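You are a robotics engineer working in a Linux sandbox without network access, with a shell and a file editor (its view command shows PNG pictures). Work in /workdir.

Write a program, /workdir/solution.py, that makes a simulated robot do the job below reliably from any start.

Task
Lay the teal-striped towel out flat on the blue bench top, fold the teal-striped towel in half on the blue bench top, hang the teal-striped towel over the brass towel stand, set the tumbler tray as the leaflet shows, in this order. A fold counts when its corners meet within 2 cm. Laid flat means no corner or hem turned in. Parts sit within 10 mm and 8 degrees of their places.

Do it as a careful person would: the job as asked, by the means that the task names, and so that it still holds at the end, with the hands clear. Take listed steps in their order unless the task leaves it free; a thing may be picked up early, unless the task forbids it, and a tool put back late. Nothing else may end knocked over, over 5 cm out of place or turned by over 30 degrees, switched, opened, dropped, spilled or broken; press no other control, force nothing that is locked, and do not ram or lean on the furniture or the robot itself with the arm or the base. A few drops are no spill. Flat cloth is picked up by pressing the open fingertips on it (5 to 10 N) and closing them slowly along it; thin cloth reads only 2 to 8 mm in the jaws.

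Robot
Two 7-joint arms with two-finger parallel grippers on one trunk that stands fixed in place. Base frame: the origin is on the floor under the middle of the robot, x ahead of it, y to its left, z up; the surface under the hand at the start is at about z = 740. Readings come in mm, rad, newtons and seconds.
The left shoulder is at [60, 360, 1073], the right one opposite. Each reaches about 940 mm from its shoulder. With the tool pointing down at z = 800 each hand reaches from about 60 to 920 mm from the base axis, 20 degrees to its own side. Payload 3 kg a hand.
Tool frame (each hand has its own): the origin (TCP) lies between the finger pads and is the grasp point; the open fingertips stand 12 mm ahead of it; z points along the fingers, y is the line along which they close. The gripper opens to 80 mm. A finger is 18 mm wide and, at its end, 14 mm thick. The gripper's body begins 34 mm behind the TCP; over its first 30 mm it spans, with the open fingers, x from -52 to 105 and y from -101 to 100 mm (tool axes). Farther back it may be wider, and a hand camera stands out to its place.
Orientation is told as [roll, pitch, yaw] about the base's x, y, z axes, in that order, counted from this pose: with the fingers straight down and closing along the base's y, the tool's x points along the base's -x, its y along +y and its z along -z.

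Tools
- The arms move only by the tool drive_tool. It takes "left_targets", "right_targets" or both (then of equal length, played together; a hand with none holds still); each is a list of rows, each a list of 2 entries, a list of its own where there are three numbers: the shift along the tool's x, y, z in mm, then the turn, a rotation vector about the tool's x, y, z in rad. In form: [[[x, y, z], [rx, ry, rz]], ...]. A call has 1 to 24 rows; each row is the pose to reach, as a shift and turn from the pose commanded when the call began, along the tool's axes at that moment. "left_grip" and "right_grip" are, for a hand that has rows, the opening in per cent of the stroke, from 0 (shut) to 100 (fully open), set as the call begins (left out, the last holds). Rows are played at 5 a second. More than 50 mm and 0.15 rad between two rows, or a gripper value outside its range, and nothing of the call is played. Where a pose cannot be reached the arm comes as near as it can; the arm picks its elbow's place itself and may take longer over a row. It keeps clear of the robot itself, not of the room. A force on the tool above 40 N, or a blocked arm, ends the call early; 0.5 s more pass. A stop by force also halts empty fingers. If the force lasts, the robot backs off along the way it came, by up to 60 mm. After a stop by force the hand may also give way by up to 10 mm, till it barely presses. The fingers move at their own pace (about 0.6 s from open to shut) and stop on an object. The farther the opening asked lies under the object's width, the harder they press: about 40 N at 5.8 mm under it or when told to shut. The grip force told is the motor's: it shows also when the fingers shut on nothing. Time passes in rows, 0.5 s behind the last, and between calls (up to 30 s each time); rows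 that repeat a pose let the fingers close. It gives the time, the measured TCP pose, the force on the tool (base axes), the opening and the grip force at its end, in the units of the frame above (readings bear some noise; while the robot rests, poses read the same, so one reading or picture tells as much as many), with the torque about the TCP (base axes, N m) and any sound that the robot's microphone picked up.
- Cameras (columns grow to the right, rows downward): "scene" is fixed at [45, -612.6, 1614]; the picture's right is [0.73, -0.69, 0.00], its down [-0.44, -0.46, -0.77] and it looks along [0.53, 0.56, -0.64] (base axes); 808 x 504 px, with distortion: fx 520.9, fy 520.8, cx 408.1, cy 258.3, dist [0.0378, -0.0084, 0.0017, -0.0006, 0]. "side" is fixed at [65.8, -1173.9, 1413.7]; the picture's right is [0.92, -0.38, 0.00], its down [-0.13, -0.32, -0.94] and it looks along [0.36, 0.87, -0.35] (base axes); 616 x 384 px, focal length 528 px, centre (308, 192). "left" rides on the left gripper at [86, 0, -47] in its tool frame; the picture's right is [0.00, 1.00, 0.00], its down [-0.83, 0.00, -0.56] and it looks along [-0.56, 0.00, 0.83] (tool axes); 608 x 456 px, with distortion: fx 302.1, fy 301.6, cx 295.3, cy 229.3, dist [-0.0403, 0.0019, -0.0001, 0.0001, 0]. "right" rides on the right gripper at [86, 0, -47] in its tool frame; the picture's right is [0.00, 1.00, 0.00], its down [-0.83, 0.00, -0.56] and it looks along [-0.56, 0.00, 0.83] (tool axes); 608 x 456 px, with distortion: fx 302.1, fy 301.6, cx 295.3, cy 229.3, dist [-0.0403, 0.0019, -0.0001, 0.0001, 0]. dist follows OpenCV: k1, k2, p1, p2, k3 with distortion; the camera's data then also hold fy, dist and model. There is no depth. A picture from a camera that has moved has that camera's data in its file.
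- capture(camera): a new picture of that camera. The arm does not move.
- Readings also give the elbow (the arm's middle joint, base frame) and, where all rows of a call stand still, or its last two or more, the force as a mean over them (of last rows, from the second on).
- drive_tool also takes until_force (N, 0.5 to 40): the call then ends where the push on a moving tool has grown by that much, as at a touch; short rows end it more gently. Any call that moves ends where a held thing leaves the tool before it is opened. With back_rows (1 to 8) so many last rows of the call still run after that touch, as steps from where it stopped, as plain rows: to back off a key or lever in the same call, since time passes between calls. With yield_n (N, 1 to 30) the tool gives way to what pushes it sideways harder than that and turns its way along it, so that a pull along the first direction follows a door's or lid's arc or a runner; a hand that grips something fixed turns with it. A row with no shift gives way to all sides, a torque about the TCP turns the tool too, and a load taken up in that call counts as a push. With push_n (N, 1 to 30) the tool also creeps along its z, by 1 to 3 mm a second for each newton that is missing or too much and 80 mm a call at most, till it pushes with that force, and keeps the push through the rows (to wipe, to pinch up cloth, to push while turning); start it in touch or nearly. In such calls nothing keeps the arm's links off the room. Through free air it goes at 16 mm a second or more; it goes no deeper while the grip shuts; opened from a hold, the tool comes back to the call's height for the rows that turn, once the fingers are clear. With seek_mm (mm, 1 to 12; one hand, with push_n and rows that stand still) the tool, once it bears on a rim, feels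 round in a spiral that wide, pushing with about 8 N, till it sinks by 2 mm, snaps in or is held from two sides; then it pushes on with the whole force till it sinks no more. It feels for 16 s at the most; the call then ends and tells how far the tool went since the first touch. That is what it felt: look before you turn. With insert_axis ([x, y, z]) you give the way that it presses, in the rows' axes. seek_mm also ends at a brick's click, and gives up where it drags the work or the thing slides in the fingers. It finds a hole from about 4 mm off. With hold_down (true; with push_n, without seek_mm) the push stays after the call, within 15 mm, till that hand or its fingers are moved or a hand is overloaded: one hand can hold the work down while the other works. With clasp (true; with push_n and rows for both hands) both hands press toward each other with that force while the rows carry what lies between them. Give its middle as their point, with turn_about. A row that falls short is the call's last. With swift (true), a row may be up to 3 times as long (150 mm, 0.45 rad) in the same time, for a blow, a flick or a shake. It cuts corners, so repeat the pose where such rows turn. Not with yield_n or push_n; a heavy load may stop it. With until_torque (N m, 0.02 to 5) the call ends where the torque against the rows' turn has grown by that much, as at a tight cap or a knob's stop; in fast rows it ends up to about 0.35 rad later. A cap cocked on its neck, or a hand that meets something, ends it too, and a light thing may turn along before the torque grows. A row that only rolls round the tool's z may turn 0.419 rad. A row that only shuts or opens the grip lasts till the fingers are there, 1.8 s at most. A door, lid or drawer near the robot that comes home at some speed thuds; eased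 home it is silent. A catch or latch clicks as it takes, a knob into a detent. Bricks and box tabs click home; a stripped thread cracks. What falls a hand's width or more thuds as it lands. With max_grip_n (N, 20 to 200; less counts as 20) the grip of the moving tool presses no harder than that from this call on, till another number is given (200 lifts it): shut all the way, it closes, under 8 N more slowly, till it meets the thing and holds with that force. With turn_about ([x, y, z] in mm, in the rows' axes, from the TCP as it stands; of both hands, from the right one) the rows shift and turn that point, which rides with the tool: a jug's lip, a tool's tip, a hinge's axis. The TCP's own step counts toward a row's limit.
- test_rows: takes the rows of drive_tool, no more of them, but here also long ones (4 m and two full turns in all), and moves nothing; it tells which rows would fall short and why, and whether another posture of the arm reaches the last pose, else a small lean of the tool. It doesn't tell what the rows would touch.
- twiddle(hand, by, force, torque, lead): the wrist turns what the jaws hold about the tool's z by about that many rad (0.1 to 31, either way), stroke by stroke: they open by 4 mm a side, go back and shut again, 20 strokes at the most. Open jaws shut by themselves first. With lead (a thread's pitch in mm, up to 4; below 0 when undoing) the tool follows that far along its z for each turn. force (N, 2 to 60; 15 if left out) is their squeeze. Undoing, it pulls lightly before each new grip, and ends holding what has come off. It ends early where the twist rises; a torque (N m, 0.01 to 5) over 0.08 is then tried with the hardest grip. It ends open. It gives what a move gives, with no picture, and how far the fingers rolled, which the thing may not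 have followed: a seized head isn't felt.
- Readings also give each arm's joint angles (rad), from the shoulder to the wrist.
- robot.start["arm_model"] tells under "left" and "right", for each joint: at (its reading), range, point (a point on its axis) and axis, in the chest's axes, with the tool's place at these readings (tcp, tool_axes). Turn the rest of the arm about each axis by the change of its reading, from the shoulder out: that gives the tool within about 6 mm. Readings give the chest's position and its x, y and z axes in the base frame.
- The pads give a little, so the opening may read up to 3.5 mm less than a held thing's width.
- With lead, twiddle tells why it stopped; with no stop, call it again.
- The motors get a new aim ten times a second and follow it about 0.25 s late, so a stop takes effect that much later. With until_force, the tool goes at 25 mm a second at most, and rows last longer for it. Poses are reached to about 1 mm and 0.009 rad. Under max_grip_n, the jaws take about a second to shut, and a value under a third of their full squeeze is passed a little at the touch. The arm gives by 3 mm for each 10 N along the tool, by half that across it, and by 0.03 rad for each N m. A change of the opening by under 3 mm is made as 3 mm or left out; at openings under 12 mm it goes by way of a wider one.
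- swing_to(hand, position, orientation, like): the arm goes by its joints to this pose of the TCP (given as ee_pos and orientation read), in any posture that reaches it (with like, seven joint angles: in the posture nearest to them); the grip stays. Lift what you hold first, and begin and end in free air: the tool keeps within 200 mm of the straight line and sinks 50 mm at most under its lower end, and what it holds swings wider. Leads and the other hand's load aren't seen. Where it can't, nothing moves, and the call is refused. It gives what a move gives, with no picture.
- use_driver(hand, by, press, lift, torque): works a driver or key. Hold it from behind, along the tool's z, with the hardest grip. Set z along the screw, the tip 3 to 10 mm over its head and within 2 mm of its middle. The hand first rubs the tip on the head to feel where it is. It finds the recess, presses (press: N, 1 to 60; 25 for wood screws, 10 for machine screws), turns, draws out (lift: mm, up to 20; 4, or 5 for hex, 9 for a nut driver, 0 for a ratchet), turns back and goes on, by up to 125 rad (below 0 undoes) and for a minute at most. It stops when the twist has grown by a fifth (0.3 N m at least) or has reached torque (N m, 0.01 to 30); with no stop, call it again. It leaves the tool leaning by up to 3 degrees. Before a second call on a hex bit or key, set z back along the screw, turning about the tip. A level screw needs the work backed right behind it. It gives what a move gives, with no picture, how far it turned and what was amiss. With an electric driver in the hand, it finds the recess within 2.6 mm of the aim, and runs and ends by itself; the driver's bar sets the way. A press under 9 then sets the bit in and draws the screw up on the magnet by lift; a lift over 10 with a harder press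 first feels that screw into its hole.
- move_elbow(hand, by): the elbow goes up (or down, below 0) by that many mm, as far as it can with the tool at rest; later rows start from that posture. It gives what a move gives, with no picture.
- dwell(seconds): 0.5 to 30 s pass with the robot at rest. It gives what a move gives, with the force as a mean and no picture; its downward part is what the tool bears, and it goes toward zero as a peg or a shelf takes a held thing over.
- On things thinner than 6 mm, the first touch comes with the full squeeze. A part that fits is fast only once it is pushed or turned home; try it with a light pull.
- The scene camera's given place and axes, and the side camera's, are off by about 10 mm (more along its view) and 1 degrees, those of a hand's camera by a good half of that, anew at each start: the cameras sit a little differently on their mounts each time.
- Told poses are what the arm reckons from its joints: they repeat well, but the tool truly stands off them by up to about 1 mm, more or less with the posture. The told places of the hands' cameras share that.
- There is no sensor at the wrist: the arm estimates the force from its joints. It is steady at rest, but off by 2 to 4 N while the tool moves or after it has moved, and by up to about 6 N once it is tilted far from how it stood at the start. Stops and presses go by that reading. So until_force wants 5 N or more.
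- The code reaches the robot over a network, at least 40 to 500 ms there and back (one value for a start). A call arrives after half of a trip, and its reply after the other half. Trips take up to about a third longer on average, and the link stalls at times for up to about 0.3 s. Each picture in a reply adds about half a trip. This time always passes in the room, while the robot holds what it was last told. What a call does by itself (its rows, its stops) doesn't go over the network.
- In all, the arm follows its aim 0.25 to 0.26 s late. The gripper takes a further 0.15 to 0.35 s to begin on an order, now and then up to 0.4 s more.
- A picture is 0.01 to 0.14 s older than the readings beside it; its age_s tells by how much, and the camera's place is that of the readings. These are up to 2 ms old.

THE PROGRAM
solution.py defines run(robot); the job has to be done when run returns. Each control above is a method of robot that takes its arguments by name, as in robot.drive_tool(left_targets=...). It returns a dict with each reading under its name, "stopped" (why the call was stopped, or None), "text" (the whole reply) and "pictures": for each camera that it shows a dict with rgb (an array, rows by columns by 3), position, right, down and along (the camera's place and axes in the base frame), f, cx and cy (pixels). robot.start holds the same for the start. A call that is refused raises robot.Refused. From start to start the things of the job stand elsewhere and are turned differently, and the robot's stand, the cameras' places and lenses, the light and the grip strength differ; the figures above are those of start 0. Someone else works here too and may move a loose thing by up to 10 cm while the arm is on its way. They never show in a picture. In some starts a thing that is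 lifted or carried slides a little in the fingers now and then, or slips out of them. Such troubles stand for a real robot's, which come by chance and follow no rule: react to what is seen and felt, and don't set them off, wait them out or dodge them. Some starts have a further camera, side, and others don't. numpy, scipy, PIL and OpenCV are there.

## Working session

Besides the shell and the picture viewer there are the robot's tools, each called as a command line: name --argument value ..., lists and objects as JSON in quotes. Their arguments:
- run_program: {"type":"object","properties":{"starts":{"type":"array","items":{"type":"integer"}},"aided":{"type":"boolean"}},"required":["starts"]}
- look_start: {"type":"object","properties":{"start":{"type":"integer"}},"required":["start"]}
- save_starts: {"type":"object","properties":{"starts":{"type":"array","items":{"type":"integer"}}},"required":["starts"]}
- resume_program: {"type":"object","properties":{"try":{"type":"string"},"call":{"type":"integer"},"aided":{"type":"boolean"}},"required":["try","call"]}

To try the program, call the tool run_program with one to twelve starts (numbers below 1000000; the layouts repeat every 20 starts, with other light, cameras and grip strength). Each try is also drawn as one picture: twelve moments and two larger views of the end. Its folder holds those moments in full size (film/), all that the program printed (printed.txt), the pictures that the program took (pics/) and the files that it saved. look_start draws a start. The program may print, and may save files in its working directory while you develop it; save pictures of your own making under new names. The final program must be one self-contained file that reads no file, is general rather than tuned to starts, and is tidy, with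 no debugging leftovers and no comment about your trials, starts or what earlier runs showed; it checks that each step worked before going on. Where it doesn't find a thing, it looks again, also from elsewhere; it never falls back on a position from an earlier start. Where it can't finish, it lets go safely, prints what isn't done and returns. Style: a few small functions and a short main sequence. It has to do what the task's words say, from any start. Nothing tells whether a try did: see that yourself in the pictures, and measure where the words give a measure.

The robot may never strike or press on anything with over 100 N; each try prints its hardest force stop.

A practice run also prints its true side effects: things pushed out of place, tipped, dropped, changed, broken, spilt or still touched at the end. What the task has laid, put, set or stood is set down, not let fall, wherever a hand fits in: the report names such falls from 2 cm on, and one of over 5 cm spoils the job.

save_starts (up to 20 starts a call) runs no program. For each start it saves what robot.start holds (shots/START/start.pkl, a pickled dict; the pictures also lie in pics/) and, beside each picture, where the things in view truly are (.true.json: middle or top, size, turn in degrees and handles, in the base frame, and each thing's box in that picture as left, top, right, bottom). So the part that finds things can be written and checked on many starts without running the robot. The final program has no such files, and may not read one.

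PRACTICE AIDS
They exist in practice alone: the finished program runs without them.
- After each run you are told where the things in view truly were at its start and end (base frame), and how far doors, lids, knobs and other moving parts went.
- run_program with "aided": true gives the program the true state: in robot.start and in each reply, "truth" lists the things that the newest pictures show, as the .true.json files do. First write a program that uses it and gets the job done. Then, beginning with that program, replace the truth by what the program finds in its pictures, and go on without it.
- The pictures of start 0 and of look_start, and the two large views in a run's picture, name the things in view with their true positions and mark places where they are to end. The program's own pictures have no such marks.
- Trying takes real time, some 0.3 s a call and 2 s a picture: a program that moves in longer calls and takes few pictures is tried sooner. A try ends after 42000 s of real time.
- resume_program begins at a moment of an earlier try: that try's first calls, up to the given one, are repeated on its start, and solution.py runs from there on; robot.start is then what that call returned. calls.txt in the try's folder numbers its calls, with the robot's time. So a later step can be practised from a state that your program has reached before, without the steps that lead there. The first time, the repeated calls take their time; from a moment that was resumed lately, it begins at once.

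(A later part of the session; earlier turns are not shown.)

```bash
cd /workdir && ls && cat make.sh && wc -l src/*.py && ls runs 2>/dev/null | tail -20
```

```text
base.py
f.sh
lg.sh
lib0.py
make.sh
montage.py
pics
runs
sheet.py
shots
solution.py
src
src_ctx10
src_ctx11
src_ctx12
src_ctx4
src_ctx5
src_ctx6
src_ctx7
src_ctx8
src_ctx9
start0
t1.py
tmp
#!/bin/bash
# make.sh [dev tail files...]; without arguments: the final program
cd /workdir
if [ $# = 0 ]; then cat src/p[1-9].py | grep -v '^ *\(DEBUG\|FAILED\|CHECKPOINT\)(' > solution.py; else cat src/p[1-9].py "$@" > solution.py; fi
python3 -m pyflakes solution.py 2>/dev/null; python3 -c "import ast;ast.parse(open('solution.py').read())"; wc -l solution.py
   89 src/dev.py
   16 src/layouts.py
  427 src/p1.py
  211 src/p2.py
  100 src/p3.py
  476 src/p4.py
  205 src/p5.py
  201 src/p6.py
   86 src/p7.py
   19 src/t.py
   15 src/t0.py
   25 src/t_drop.py
    4 src/t_job.py
    7 src/t_rec.py
    5 src/t_var.py
 1886 total
096_start1011
097_start1008
098_start1008
099_start1008
100_start714
101_start603
102_start712
103_start1008
104_start1020
104_start1021
104_start1022
104_start1023
104_start1025
104_start1028
104_start1029
104_start1031
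104_start1032
104_start1034
104_start1037
104_start1038
```

```bash
cd /workdir && cat src/p1.py src/p2.py
```

```text
"""Lay a towel flat, fold it, hang it over its stand, then set the tumbler tray.

Lengths are in mm and angles in degrees, in the base frame. A hand's pose is
[x, y, z, roll, pitch, yaw]; the place of a thing on the bench is [x, y, yaw].
"""
import itertools
from collections import namedtuple
from contextlib import suppress

import cv2
import numpy as np
from scipy.optimize import least_squares
from scipy.spatial.transform import Rotation

HANDS = ("left", "right")
SIDE, OTHER = {"left": 1, "right": -1}, {"left": "right", "right": "left"}
SHOULDER = {"left": np.array([60, 360, 1073]), "right": np.array([60, -360, 1073])}
MID_YAW = {"left": -65, "right": 65}       # middle of each wrist's travel
CAMERA = np.array([86, 0, -47])            # hand camera in the tool frame
CAMERA_TILT = 34                           # between its view and the fingers

BENCH = 740
CLOTH = BENCH + 4
TOWEL_LENGTH, TOWEL_WIDTH = 480, 298
INSET = 20                                 # a corner is pinched this far inside both edges
CREASE_INSET = 42                          # the folded towel is pinched this far from its crease
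RAIL, RAIL_LENGTH = BENCH + 213, 360
LEAFLET_SLOPE, LEAFLET_HEIGHT = np.tan(np.radians(30)), 262
TRAY_FLOOR, RING_OFFSET = BENCH + 6, 47    # the rings lie this far from the tray's middle
MAT_RADIUS, MAT_TOP = 38, TRAY_FLOOR + 6
MAT_CENTRE, SLOTS = BENCH + 44, (22, -22)  # where the mats stand in their rack
GLASS_HEIGHT = 85


class Setback(Exception):
    """A step did not come out as it should."""


class OutOfReach(Setback):
    """An arm cannot get where it is needed."""


# ------------------------------------------------------------------ geometry

def unit(yaw):
    return np.array([np.cos(np.radians(yaw)), np.sin(np.radians(yaw))])


def bearing(vector):
    return np.degrees(np.arctan2(vector[1], vector[0]))


def apart(first, second):
    """The distance between two spots, places or poses as seen from above."""
    return np.hypot(first[0] - second[0], first[1] - second[1])


def wrap(angle, middle=0, period=360):
    return (angle - middle + period / 2) % period - period / 2 + middle


def ramp(value, low, high):
    return np.clip((value - low) / (high - low), 0, 1)


def lattice(*ticks):
    return np.array(list(itertools.product(*ticks)), float)


def rod(start, end, count):
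    return np.linspace(start, end, count)


def ring(radius, z, angles=range(0, 360, 20)):
    return np.array([[*(radius * unit(angle)), z] for angle in angles])


def put(points, places):
    """Points of a thing's own frame in the base frame, for one place or many."""
    x, y, yaw = np.moveaxis(np.asarray(places, float)[..., None], -2, 0)
    u, v, z = np.asarray(points, float).T
    cos, sin = np.cos(np.radians(yaw)), np.sin(np.radians(yaw))
    return np.stack(np.broadcast_arrays(x + u * cos - v * sin, y + u * sin + v * cos, z), -1)


def axes_of(pose):
    turn = Rotation.from_euler("xyz", np.asarray(pose)[..., 3:], degrees=True)
    return turn.as_matrix() @ np.diag([-1, 1, -1])


def hand_pose(xy, z, yaw, pitch=0, roll=0):
    return np.array([xy[0], xy[1], z, roll, pitch, yaw], float)


def shifted(pose, dx=0, dy=0, dz=0):
    return np.add(pose, [dx, dy, dz, 0, 0, 0])


def backed_off(pose, distance):
    return shifted(pose, *(-distance * axes_of(pose)[:, 2]))


def viewpoint(xy, distance, yaw=0, tilt=5, aside=0):
    """The hand's pose from which its camera sees a spot of the bench, `tilt` off the vertical
    and `aside` off the picture's middle, away from the fingers."""
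    pose = hand_pose(xy, BENCH, yaw, CAMERA_TILT - aside - tilt)
    ahead, across = unit(CAMERA_TILT - aside)
    return shifted(pose, *(-axes_of(pose) @ (CAMERA + distance * np.array([-across, 0, ahead]))))


# ------------------------------------------------------------------ pictures

class View:
    """A hand camera's picture, with the correction of that camera's mount."""

    def __init__(self, picture, mount=np.zeros(6)):
        told = np.column_stack([picture[key] for key in ("right", "down", "along")])
        self.origin = picture["position"] + told @ mount[3:]
        self.axes = told @ Rotation.from_rotvec(mount[:3]).as_matrix()
        self.lens = np.array([[picture["f"], 0, picture["cx"]],
                              [0, picture.get("fy", picture["f"]), picture["cy"]], [0, 0, 1]])
        self.dist = np.array(picture.get("dist", np.zeros(5)), float)
        self.rgb = np.asarray(picture["rgb"])
        self.maps = {}

    def pixels(self, points):
        x, y, z = np.moveaxis((points - self.origin) @ self.axes, -1, 0)
        x, y = x / np.maximum(z, 1), y / np.maximum(z, 1)
        r2 = np.minimum(x * x + y * y, 3)
        gain = 1 + self.dist[0] * r2 + self.dist[1] * r2 * r2
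        return np.stack([x * gain, y * gain], -1) * np.diag(self.lens)[:2] + self.lens[:2, 2]

    def rays(self, pixels):
        """Unit directions in the camera's own axes."""
        flat = cv2.undistortPoints(pixels.reshape(-1, 1, 2), self.lens, self.dist)[:, 0]
        rays = np.column_stack([flat, np.ones(len(flat))])
        return rays / np.linalg.norm(rays, axis=1, keepdims=True)

    def read(self, image, points):
        """The image's values where the points appear; NaN outside the picture."""
        pixels = self.pixels(points).astype(np.float32).reshape(-1, 2)
        rows = np.resize(pixels, (len(pixels) // 1000 + 1, 1000, 2))
        values = cv2.remap(image, rows, None, cv2.INTER_LINEAR, borderValue=(np.nan,) * 3)
        return values.reshape(-1, *image.shape[2:])[:len(pixels)].reshape(
            points.shape[:-1] + image.shape[2:])

    def logs(self):
        return np.log(cv2.GaussianBlur(self.rgb.astype(np.float32), (0, 0), 0.7) + 2)

    def classify(self, tint, pose, opening):
        """Rate each pixel from 0 to 1 for each material, by its colour against the bench's."""
        logs = self.logs()
        red, blue = (logs[..., c] - logs[..., 1] - tint[c] for c in (0, 2))
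        bench = ramp(np.hypot(red, blue), 0.09, 0.04)
        light = logs[..., 1] - np.median(logs[..., 1][bench >= min(1, bench.max())])
        white = ramp(light + 1.5 * np.clip(red - blue, 0, 0.2), 0.35, 0.55) * ramp(blue, -0.35, -0.25)
        teal = ramp(red - 0.8 * blue, -0.05, -0.25) * ramp(logs[..., 0], np.log(245), np.log(215))
        darker = cv2.morphologyEx(logs[..., 0], cv2.MORPH_BLACKHAT, np.ones((41, 41)))
        warm = ramp(red, 0.12, 0.22) * ramp(blue, -0.25, -0.4)
        mat = warm * ramp(blue, -0.65, -0.95)
        tray = ramp(red, 0.03, 0.07) * ramp(red - blue, 0.45, 0.35) * ramp(light, 0.3, 0.1)
        maps = {"bench": bench * ramp(light, 0.5, 0.35), "teal": teal, "warm": warm,
                "stripe": ramp(red - 0.8 * blue, 0.12, -0.05) * ramp(darker, 0.03, 0.15),
                "striped": cv2.dilate(teal, np.ones((21, 21))),
                "cloth": np.minimum(white + teal, 1),
                "brass": warm * ramp(red, 0.45, 0.35),
                "green": ramp(blue, -0.08, -0.2) * ramp(red, 0.04, -0.04) * (1 - teal),
                "brown": ramp(red, 0.15, 0.35) * ramp(red + blue, -0.12, 0.02),
                "mat": mat, "tray": tray, "tray or mat": np.maximum(tray, mat)}
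        hidden = np.zeros(light.shape, np.float32)
        for side in (1, -1):
            finger = [[x, side * (opening / 2 + y), z] for x in (-12, 12)
                      for y, z in ((-4, 14), (17, 14), (-4, -12), (17, -4), (8, -34), (46, -34))]
            outline = self.pixels(pose[:3] + finger @ axes_of(pose).T).astype(np.int32)
            cv2.fillConvexPoly(hidden, cv2.convexHull(outline), np.nan)
        self.maps = {name: (cv2.GaussianBlur(image, (0, 0), 0.7) + hidden).astype(np.float32)
                     for name, image in maps.items()}
        return self


def bench_tint(views):
    """Log colour of the bench against its green: the bluest wide area in one camera's pictures."""
    spots = lattice(range(250, 900, 10), range(-600, 500, 10), [BENCH])
    colours = np.concatenate([view.read(view.logs(), spots) for view in views])
    colours = (colours - colours[:, 1:2])[~np.isnan(colours[:, 0])]
    blueness = colours[:, 2] - colours[:, 0]
    return np.median(colours[abs(blueness - np.percentile(blueness, 85)) < 0.06], axis=0)


def match_features(views):
    """Features seen in two views: the two views' numbers and the ray in each."""
    found = []
    for view in views:
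        grey = cv2.cvtColor(view.rgb, cv2.COLOR_RGB2GRAY)
        keys, looks = cv2.SIFT_create(1200, contrastThreshold=0.015).detectAndCompute(grey, None)
        found.append((view.rays(cv2.KeyPoint_convert(keys) - 0.25), looks))
    pairs = [(i, j, found[i][0][best.queryIdx], found[j][0][best.trainIdx])
             for i, j in itertools.combinations(range(len(views)), 2)
             for best, second in cv2.BFMatcher().knnMatch(found[i][1], found[j][1], k=2)
             if best.distance < 0.8 * second.distance]
    return [np.array(column) for column in zip(*pairs)]


def calibrate(shots):
    """The mounts that make the matched rays of (hand, picture) shots meet, and where they meet."""
    first, second, ray_a, ray_b = match_features([View(picture) for _, picture in shots])
    spread = np.tile(np.repeat([0.01, 7], 3), 2)

    def meet(guess):
        mounts = dict(zip(HANDS, (guess * spread).reshape(2, 6)))
        views = [View(picture, mounts[hand]) for hand, picture in shots]
        axes, origins = np.array([v.axes for v in views]), np.array([v.origin for v in views])
        a, b = np.einsum("nij,nj->ni", axes[first], ray_a), np.einsum("nij,nj->ni", axes[second], ray_b)
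        base, normal = origins[second] - origins[first], np.cross(a, b)
        size = np.linalg.norm(normal, axis=1)
        s, t = ((np.cross(base, ray) * normal).sum(1) / size ** 2 for ray in (b, a))
        miss = views[0].lens[0, 0] * (base * normal).sum(1) / size / np.hypot(s, t)
        sound = (size > 0.1) & (np.minimum(s, t) > 200) & (np.minimum(s, t) < 1600)
        return miss, sound, origins[first] + a * s[:, None], mounts

    guess = np.zeros(12)
    for gate, scale in ((15, 3), (4, 0.5), (1.5, 0.5)):
        miss, sound = meet(guess)[:2]
        keep = sound & (abs(miss) < gate)
        guess = least_squares(lambda g: np.r_[meet(g)[0][keep] / scale, g], guess, loss="soft_l1").x
    points, mounts = meet(guess)[2:]
    return mounts, points[keep]


# ------------------------------------------------------------ finding things

# A model has a landmark, which must show its material, and cues: each is a material,
# points of the thing that show it and points beside the thing that do not.
Model = namedtuple("Model", "material landmark cues")
Match = namedtuple("Match", "place score")


def glass_radius(from_mouth):
    return np.interp(from_mouth, [0, GLASS_HEIGHT], [29.5, 23.7])


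def glass_points(margin=0):
    return np.concatenate([ring(glass_radius(z) + margin, BENCH + z) for z in (2, 42, 84)])


def glass_model(colour):
    return Model(colour, [0, 0, BENCH + 42], [(colour, glass_points(-3), None)])


def outline_cue(colour, silhouette):
    return colour, np.r_[silhouette(-2), silhouette(-6)], np.r_[silhouette(2), silhouette(6)]


def standing_model(colour, z):
    """The outline of a glass that stands mouth down at a height, seen along its x."""
    def silhouette(margin):
        sides = [ring(glass_radius(up) + margin, z + up, (-90, 90)) for up in range(25, 80, 10)]
        return np.concatenate([ring(glass_radius(85) + margin, z + 85, range(-90, 91, 10)), *sides])
    return Model(colour, [0, 0, z + 85], [outline_cue(colour, silhouette)])


def lying_model(colour):
    """The outline of a glass that lies with its mouth toward its x, seen from above."""
    def silhouette(margin):
        sides = [[GLASS_HEIGHT / 2 - up, side * (glass_radius(up) + margin), BENCH + glass_radius(up)]
                 for up in range(5, 85, 5) for side in (1, -1)]
        ends = lattice(np.array([1, -1]) * (GLASS_HEIGHT / 2 + 2 * margin), range(-18, 19, 6), [BENCH + 27])
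        return np.r_[sides, ends]
    return Model(colour, [0, 0, BENCH + 27], [outline_cue(colour, silhouette)])


def mat_arcs(slots, *radii):
    return np.array([[r * c, slot, MAT_CENTRE + r * s] for slot in slots for r in radii
                     for c, s in map(unit, range(0, 181, 18))]).reshape(-1, 3)


def rack_model(slots):
    return Model("warm", [0, 0, BENCH + 20], [("mat", mat_arcs(slots, 27, 31, 35), mat_arcs(slots, 39, 43))])


def rim_model():
    """A standing mat, seen edge on."""
    return Model("mat", [0, 0, MAT_CENTRE + 36], [("mat", mat_arcs((-2, 0, 2), 36), mat_arcs((-7, -5, 5, 7), 36))])


def mat_model(z):
    return Model("mat", [0, 0, z], [("mat", np.r_[ring(31, z), ring(35, z)], np.r_[ring(39, z), ring(43, z)])])


def outline(half_x, half_y, z, count=10):
    corners = [[half_x * i, half_y * j, z] for i, j in ((1, 1), (-1, 1), (-1, -1), (1, -1), (1, 1))]
    return np.concatenate([rod(a, b, count) for a, b in zip(corners, corners[1:])])


def tray_model():
    def rims(z, *margins):
        return np.concatenate([outline(100 + m, 53 + m, z) for m in margins])
    return Model("tray or mat", [0, 0, TRAY_FLOOR], [("tray", rims(BENCH + 7, -2, -8), rims(BENCH + 4, 3, 9))])


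def stand_points(count):
    ends = [[-RAIL_LENGTH / 2, 0, RAIL], [RAIL_LENGTH / 2, 0, RAIL]]
    return np.concatenate([rod(*ends, count)] + [rod(end, [*end[:2], BENCH + 5], count) for end in ends])


def stand_model():
    skin = np.concatenate([stand_points(10) + offset for offset in 4 * np.r_[np.eye(3), -np.eye(3)]])
    return Model("brass", [0, 0, RAIL], [("brass", skin, None)])


def patch(side, along, across=(3, 9, 16), z=CLOTH):
    """Points of the towel, given from a corner along its long edge and across, in the frame
    of that corner's pinch point: x runs in along the long edge, the hem toward y * side."""
    return (lattice(along, across, [z]) - [INSET, INSET, 0]) * [1, side, 1]


def stripe_cue(side, across):
    return "stripe", patch(side, (19, 22, 42, 63, 73), across), patch(side, (5, 11, 29, 35, 51), across)


def edge_cues(side, size=1, z=CLOTH):
    along, across = size * np.array([6, 14, 24, 34, 46]), size * np.array([4, 9, 14])
    return [("cloth", patch(side, (4, 9), across, z), patch(side, (-4, -9), across, z)),
            ("cloth", patch(side, along, (3, 7), z), patch(side, along, (-3, -7), z))]


def corner_model(side, size=1):
    """A corner that lies flat."""
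    stripes = stripe_cue(side, size * np.array([3, 9, 16]))
    return Model("teal", patch(side, [68], [10])[0], edge_cues(side, size) + [stripes])


def tip_model(side):
    """A corner that sticks out of a heap, however bent; a pleat has more cloth beside it."""
    free = "cloth", patch(side, (6, 20, 34), (3, 7)), patch(side, (-8, 6, 20, 34), (-14, -22, -32))
    striped = "striped", patch(side, (22, 42, 60), [6]), None
    return Model("striped", patch(side, [55], [8])[0], edge_cues(side) + [free, striped])


def end_model():
    """Any end that sticks out of a heap, against its x."""
    beside = np.r_[ring(30, CLOTH, range(60, 301, 20)), ring(42, CLOTH, range(120, 241, 20))]
    return Model("striped", [20, 0, CLOTH], [("cloth", lattice((-16, -8, 4, 20), (-3, 3), [CLOTH]), beside)])


def crease_model(side):
    """An end of the fold's crease; it is pinched farther in than a corner, to catch both layers."""
    deeper = np.array([CREASE_INSET - INSET, -4 * side, 0])
    cues = [(material, on - deeper, off - deeper) for material, on, off in edge_cues(side, 2.2, CLOTH + 6)]
    return Model("cloth", [0, 0, CLOTH + 8], cues)


def shown(views, material, points):
    """How much each point looks like a material, as a mean over the views that see it."""
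    values = np.array([view.read(view.maps[material], points) for view in views])
    seen = ~np.isnan(values)
    return np.where(seen, values, 0).sum(0) / np.maximum(seen.sum(0), min(len(views), 2))


def score(views, cues, places):
    """From 0 to 1; every cue has to fit for a high score."""
    def level(material, points):
        return 0 if points is None else shown(views, material, put(points, places)).mean(-1)
    contrasts = [level(material, on) - level(material, off) for material, on, off in cues]
    return (np.mean(contrasts, axis=0) + np.min(contrasts, axis=0)) / 2


def refine(views, cues, place, turn):
    steps = lattice((0, -1, 1), (0, -1, 1), (0, -1, 1)) * [3, 3, turn]
    for shrink in 0.85 ** np.arange(16):
        trials = place + steps * shrink
        scores = score(views, cues, trials)
        place = trials[scores.argmax()]
    return Match(place, scores.max())


def search(views, model, spots, yaws=(0,), count=1):
    """The best matches of a model whose landmark is at one of the spots, best first."""
    there = shown(views, model.material, np.column_stack([spots, np.full(len(spots), model.landmark[2])]))
    spots = spots[np.argsort(-there)[:min((there > 0.4).sum(), 2500)]]
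    if not len(spots):
        return [Match(np.zeros(3), 0)]
    places = [np.column_stack([spots - put([model.landmark], [0, 0, yaw])[0, :2], np.full(len(spots), yaw)])
              for yaw in yaws]
    scores = np.concatenate([score(views, model.cues, part) for part in places])
    places, matches = np.concatenate(places), []
    for _ in range(count):
        place = places[scores.argmax()]
        matches.append(refine(views, model.cues, place, np.ptp(yaws) / len(yaws) / 2))
        scores[np.linalg.norm(places[:, :2] - place[:2], axis=1) < 50] = -1
    return sorted(matches, key=lambda match: -match.score)


def around(xy, span, step=3):
    ticks = np.arange(-span, span + 1, step)
    return lattice(ticks, ticks) + xy[:2]


def locate(views, model, guess, span, turn=0):
    """The best match within `span` and `turn` of a guessed place."""
    landmark = put([model.landmark], guess)[0]
    return search(views, model, around(landmark, span), guess[2] + np.linspace(-turn, turn, turn // 4 + 1))[0]


def find_front(views):
    """x of the bench's front edge."""
    xs = np.arange(120, 620, 2)
    spots = lattice(xs, range(-550, 400, 10), [BENCH]).reshape(len(xs), -1, 3)
    blue = np.median(shown(views, "bench", spots), axis=1)
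    return xs[np.argmax(blue > 0.3)]


def find_leaflet(points, front):
    """The middle of the leaflet's lower edge with the way it faces, and its half width."""
    points = points[(points[:, 0] > front + 280) & (abs(points[:, 2] - BENCH - 140) < 125)]
    best = np.zeros(len(points), bool)
    for yaw in np.arange(-40, 40, 0.5):
        depth = points[:, :2] @ unit(yaw) - (points[:, 2] - BENCH) * LEAFLET_SLOPE
        near = abs(depth[:, None] - depth[::5]) < 4
        on = near[:, near.sum(0).argmax()]
        if on.sum() > best.sum():
            best, facing, distance = on, yaw, np.median(depth[on])
    if best.sum() < 30:
        raise Setback("the leaflet was not found")
    low, high = np.percentile(points[best, :2] @ unit(facing + 90), [1, 99])
    middle = distance * unit(facing) + (low + high) / 2 * unit(facing + 90)
    return np.array([*middle, facing]), (high - low) / 2 + 30


# ------------------------------------------------------------------ the robot

def hand_boxes(opening):
    """Boxes in the tool frame round the fingers, their links, body, camera, handle and wrist."""
    half = opening / 2
    return np.array([[[-10, -half - 15, -10], [10, half + 15, 12]],
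                     [[-12, -half - 35, -34], [12, half + 35, -10]],
                     [[-52, -101, -110], [35, 101, -34]],
                     [[35, -22, -72], [108, 22, -30]],
                     [[-92, -25, -150], [0, 25, -100]],
                     [[-60, -60, -270], [60, 60, -110]]])


PARKED = {hand: hand_pose([420, 450 * SIDE[hand]], BENCH + 380, MID_YAW[hand] / 2) for hand in HANDS}
EASY_POSTURE = [0, -0.3, 0, 2.2, 0, 1.4, 0]
LOAD = np.array([[-34, -34, -72], [34, 34, 22]])      # round a mat or glass in the fingers


def box_distance(points, low, high):
    """From each point to a box; below zero inside it."""
    beyond = np.maximum(low - points, points - high)
    return np.linalg.norm(np.maximum(beyond, 0), axis=-1) + np.minimum(beyond.max(-1), 0)


def between(waypoints, step=45, turn=7.5):
    """Poses that lead through the waypoints, for one hand or for both, in small enough steps."""
    poses = []
    for start, end in zip(waypoints, waypoints[1:]):
        change = (end - start).reshape(-1, 6)
        count = max(np.linalg.norm(change[:, :3], axis=1).max() / step, abs(change[:, 3:]).sum(1).max() / turn)
        poses.extend(np.linspace(start, end, int(np.ceil(count)) + 1)[1:])
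    return np.array(poses or waypoints[-1:])


def rows_from(start, poses):
    axes = axes_of(start)
    turns = Rotation.from_matrix(axes.T @ axes_of(poses)).as_rotvec()
    return np.stack([(poses[:, :3] - start[:3]) @ axes, turns], 1).tolist()


class Cell:
    """The robot, with what it has found out about its cameras and the bench."""

    def __init__(self, robot):
        self.robot, self.state = robot, dict(robot.start)
        self.mounts, self.tints = {}, {}
        self.shapes = {name: thing.shape for name, thing in THINGS.items()}
        self.shapes["mat"] = ring(MAT_RADIUS, BENCH + 6)
        self.places, self.bodies = {}, {}
        self.front, self.towel, self.lower_corners = None, None, None
        self.load, self.taken_at, self.pinching = None, None, set()
        self.setbacks, self.touch_ups, self.lifts = 0, 0, []

    def pose(self, hand):
        roll, pitch, yaw = np.degrees(self.state[hand + "_orientation"])
        return np.array([*self.state[hand + "_ee_pos"], roll, pitch, wrap(yaw, MID_YAW[hand])])

    def poses(self, names=HANDS):
        return np.array([self.pose(hand) for hand in names])

    def width(self, hand):
        return self.state[hand + "_width"]

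    def picture(self, hand):
        return self.robot.capture(camera=hand)["pictures"][hand]

    def look(self, hand):
        view = View(self.picture(hand), self.mounts[hand])
        return view.classify(self.tints[hand], self.pose(hand), self.width(hand))

    def note(self, name, place):
        self.places[name], self.bodies[name] = place, put(self.shapes[name], place)

    def obstacles(self, without=()):
        return np.concatenate([body for name, body in self.bodies.items() if name not in without])

    def clearance(self, hand, poses, opening, without=()):
        """The least room that the hand and its load have at any of these poses, both from the
        things on the bench and from the pose where the elbow is fully bent."""
        points, boxes, least = self.obstacles(without), hand_boxes(opening), 60
        for pose in np.reshape(poses, (-1, 6)):
            axes = axes_of(pose)
            flange = pose[:3] - 207 * axes[:, 2]
            inward = np.cross(axes[:, 2], np.cross(SHOULDER[hand] - flange, axes[:, 2]))
            wrist = flange + 88 * inward / np.linalg.norm(inward)
            near = points[np.linalg.norm(points - pose[:3], axis=1) < 340] - pose[:3]
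            least = min(least, np.linalg.norm(points - wrist, axis=1).min() - 85,
                        (np.linalg.norm(SHOULDER[hand] - wrist) - 195) / 2,
                        box_distance((near @ axes)[:, None], boxes[:, 0], boxes[:, 1]).min(initial=least))
            if self.load and hand == "right" and self.width(hand) < 65:   # not a mat that is held flat
                least = box_distance(near, *LOAD).min(initial=least)
        return least

    def reaches(self, paths):
        """Whether the hands can follow these waypoints from where they are."""
        poses = between([self.poses(paths), *np.stack(list(paths.values()), 1)], step=1000, turn=100)
        return "short" not in self.robot.test_rows(**self.rows(paths, poses))["text"]

    def rows(self, names, poses):
        return {hand + "_targets": rows_from(self.pose(hand), poses[:, i]) for i, hand in enumerate(names)}

    def move(self, paths, opening=None, step=45, hold=0, **options):
        """Lead hands through their waypoints, {hand: poses}; tells whether a touch ended it."""
        poses = between([self.poses(paths), *np.stack(list(paths.values()), 1)], step)
        poses = np.concatenate([poses, poses[-1:].repeat(hold, 0)])
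        if opening is not None:
            options.update({hand + "_grip": opening / 0.8 for hand in paths})
        for part in np.array_split(poses, -(-len(poses) // 22)):
            catch_up = between([self.poses(paths), part[0]], 48, 8)
            if len(catch_up) > 3:
                break
            self.state.update(self.robot.drive_tool(**self.rows(paths, np.r_[catch_up, part[1:]]), **options))
            stopped = self.state["stopped"]
            if stopped and "until_force" in options and ("as was asked" in stopped or "its limit" in stopped):
                return True
            if stopped:
                raise Setback(stopped)
        missed = np.linalg.norm((self.poses(paths) - poses[-1])[:, :3], axis=1).max()
        if missed > 10 and "push_n" not in options:
            raise OutOfReach("an arm did not reach its pose")
        return False

    def grip(self, hand, opening, hold=2, **options):
        self.move({hand: [self.pose(hand)]}, opening, hold=hold, **options)

    def route(self, hand, poses):
        """The lowest clear way to the first of these poses from which the arm can follow the rest."""
        start, goal = self.pose(hand), poses[0]

        def via(pose, height, out=0):
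            radial = pose[:2] - SHOULDER[hand][:2]
            outward = max(out - np.linalg.norm(radial), 0) * unit(bearing(radial))
            return shifted(pose, *outward, max(height - pose[2], 0))
        middle = (start + goal) / 2
        routes = [[via(start, height, out), via(middle, height, 1.1 * out), via(goal, height, out), goal]
                  for height in (BENCH + 50, BENCH + 180, BENCH + 260, BENCH + 340) for out in (0, 360)]
        opening = self.width(hand)
        ends = max(self.clearance(hand, [start, goal], opening) - 2, -5)
        rooms = np.array([self.clearance(hand, between([start, *route], 25), opening) for route in routes])
        order = np.argsort(-np.minimum(rooms, min(25, ends)), kind="stable")
        return next((routes[i] for i in order[rooms[order] >= min(5, ends)][:3]
                     if self.reaches({hand: routes[i] + list(poses[1:])})), None)

    def swing(self, hand, pose):
        """Go to a pose by the joints, into the arm's easy posture."""
        with suppress(self.robot.Refused):
            self.state.update(self.robot.swing_to(hand=hand, position=pose[:3].tolist(), like=EASY_POSTURE,
                                                  orientation=np.radians(pose[3:]).tolist()))

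    def raise_elbow(self, hand):
        """Bring back an elbow that has swung out sideways, with the hand at rest."""
        elbow, tool = (self.state[hand + part] - SHOULDER[hand] for part in ("_elbow", "_ee_pos"))
        if abs(elbow[:2] @ unit(bearing(tool) + 90)) > 110:
            with suppress(self.robot.Refused):
                self.state.update(self.robot.move_elbow(hand=hand, by=300))

    def relax(self, hand):
        """Untwist the upper arm of a free hand."""
        if abs(self.state[hand + "_joint angles"][2]) > 0.7:
            self.swing(hand, self.pose(hand))

    def unwind(self, hand):
        """Raise the hand, if need be by a swing, and park the arm in its easy posture."""
        pose = self.pose(hand)
        height = max(pose[2], BENCH + 340)
        with suppress(Setback):
            self.move({hand: [shifted(pose, dz=height - pose[2])]})
        if BENCH + 90 < self.pose(hand)[2] < BENCH + 200:
            self.swing(hand, hand_pose(pose, height, pose[5]))
        if self.pose(hand)[2] > BENCH + 200:
            self.swing(hand, PARKED[hand])

    def go(self, hand, ways, opening, what, without=(), enough=15):
        """Of several lists of waypoints, take the first that has room and is in reach, and travel
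        to its beginning. If the arm's posture is in the way, unwind it and try once more."""
        routes = {}

        def usable(way):
            routes[hand] = self.route(hand, way)
            return routes[hand]
        for last in (False, True):
            try:
                way = choose(ways, lambda way: self.clearance(hand, between(way, 25), opening, without),
                             usable, what, enough)
                self.move({hand: routes[hand]}, None if self.load and hand == "right" else opening)
                return way
            except OutOfReach:
                if last:
                    raise
                self.unwind(hand)

    def park(self, hand):
        self.go(hand, [[PARKED[hand]]], 80, "park")
        self.relax(hand)


def choose(options, room, usable, what, enough=15, least=3):
    """The first usable option with enough room; failing that, the usable one with the most."""
    tight = []
    for option in options:
        space = room(option)
        if space >= enough and usable(option):
            return option
        if least <= space < enough:
            tight.append((-space, len(tight), option))
    for _, _, option in sorted(tight):
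        if usable(option):
            return option
    raise OutOfReach("there is no room to " + what)
```

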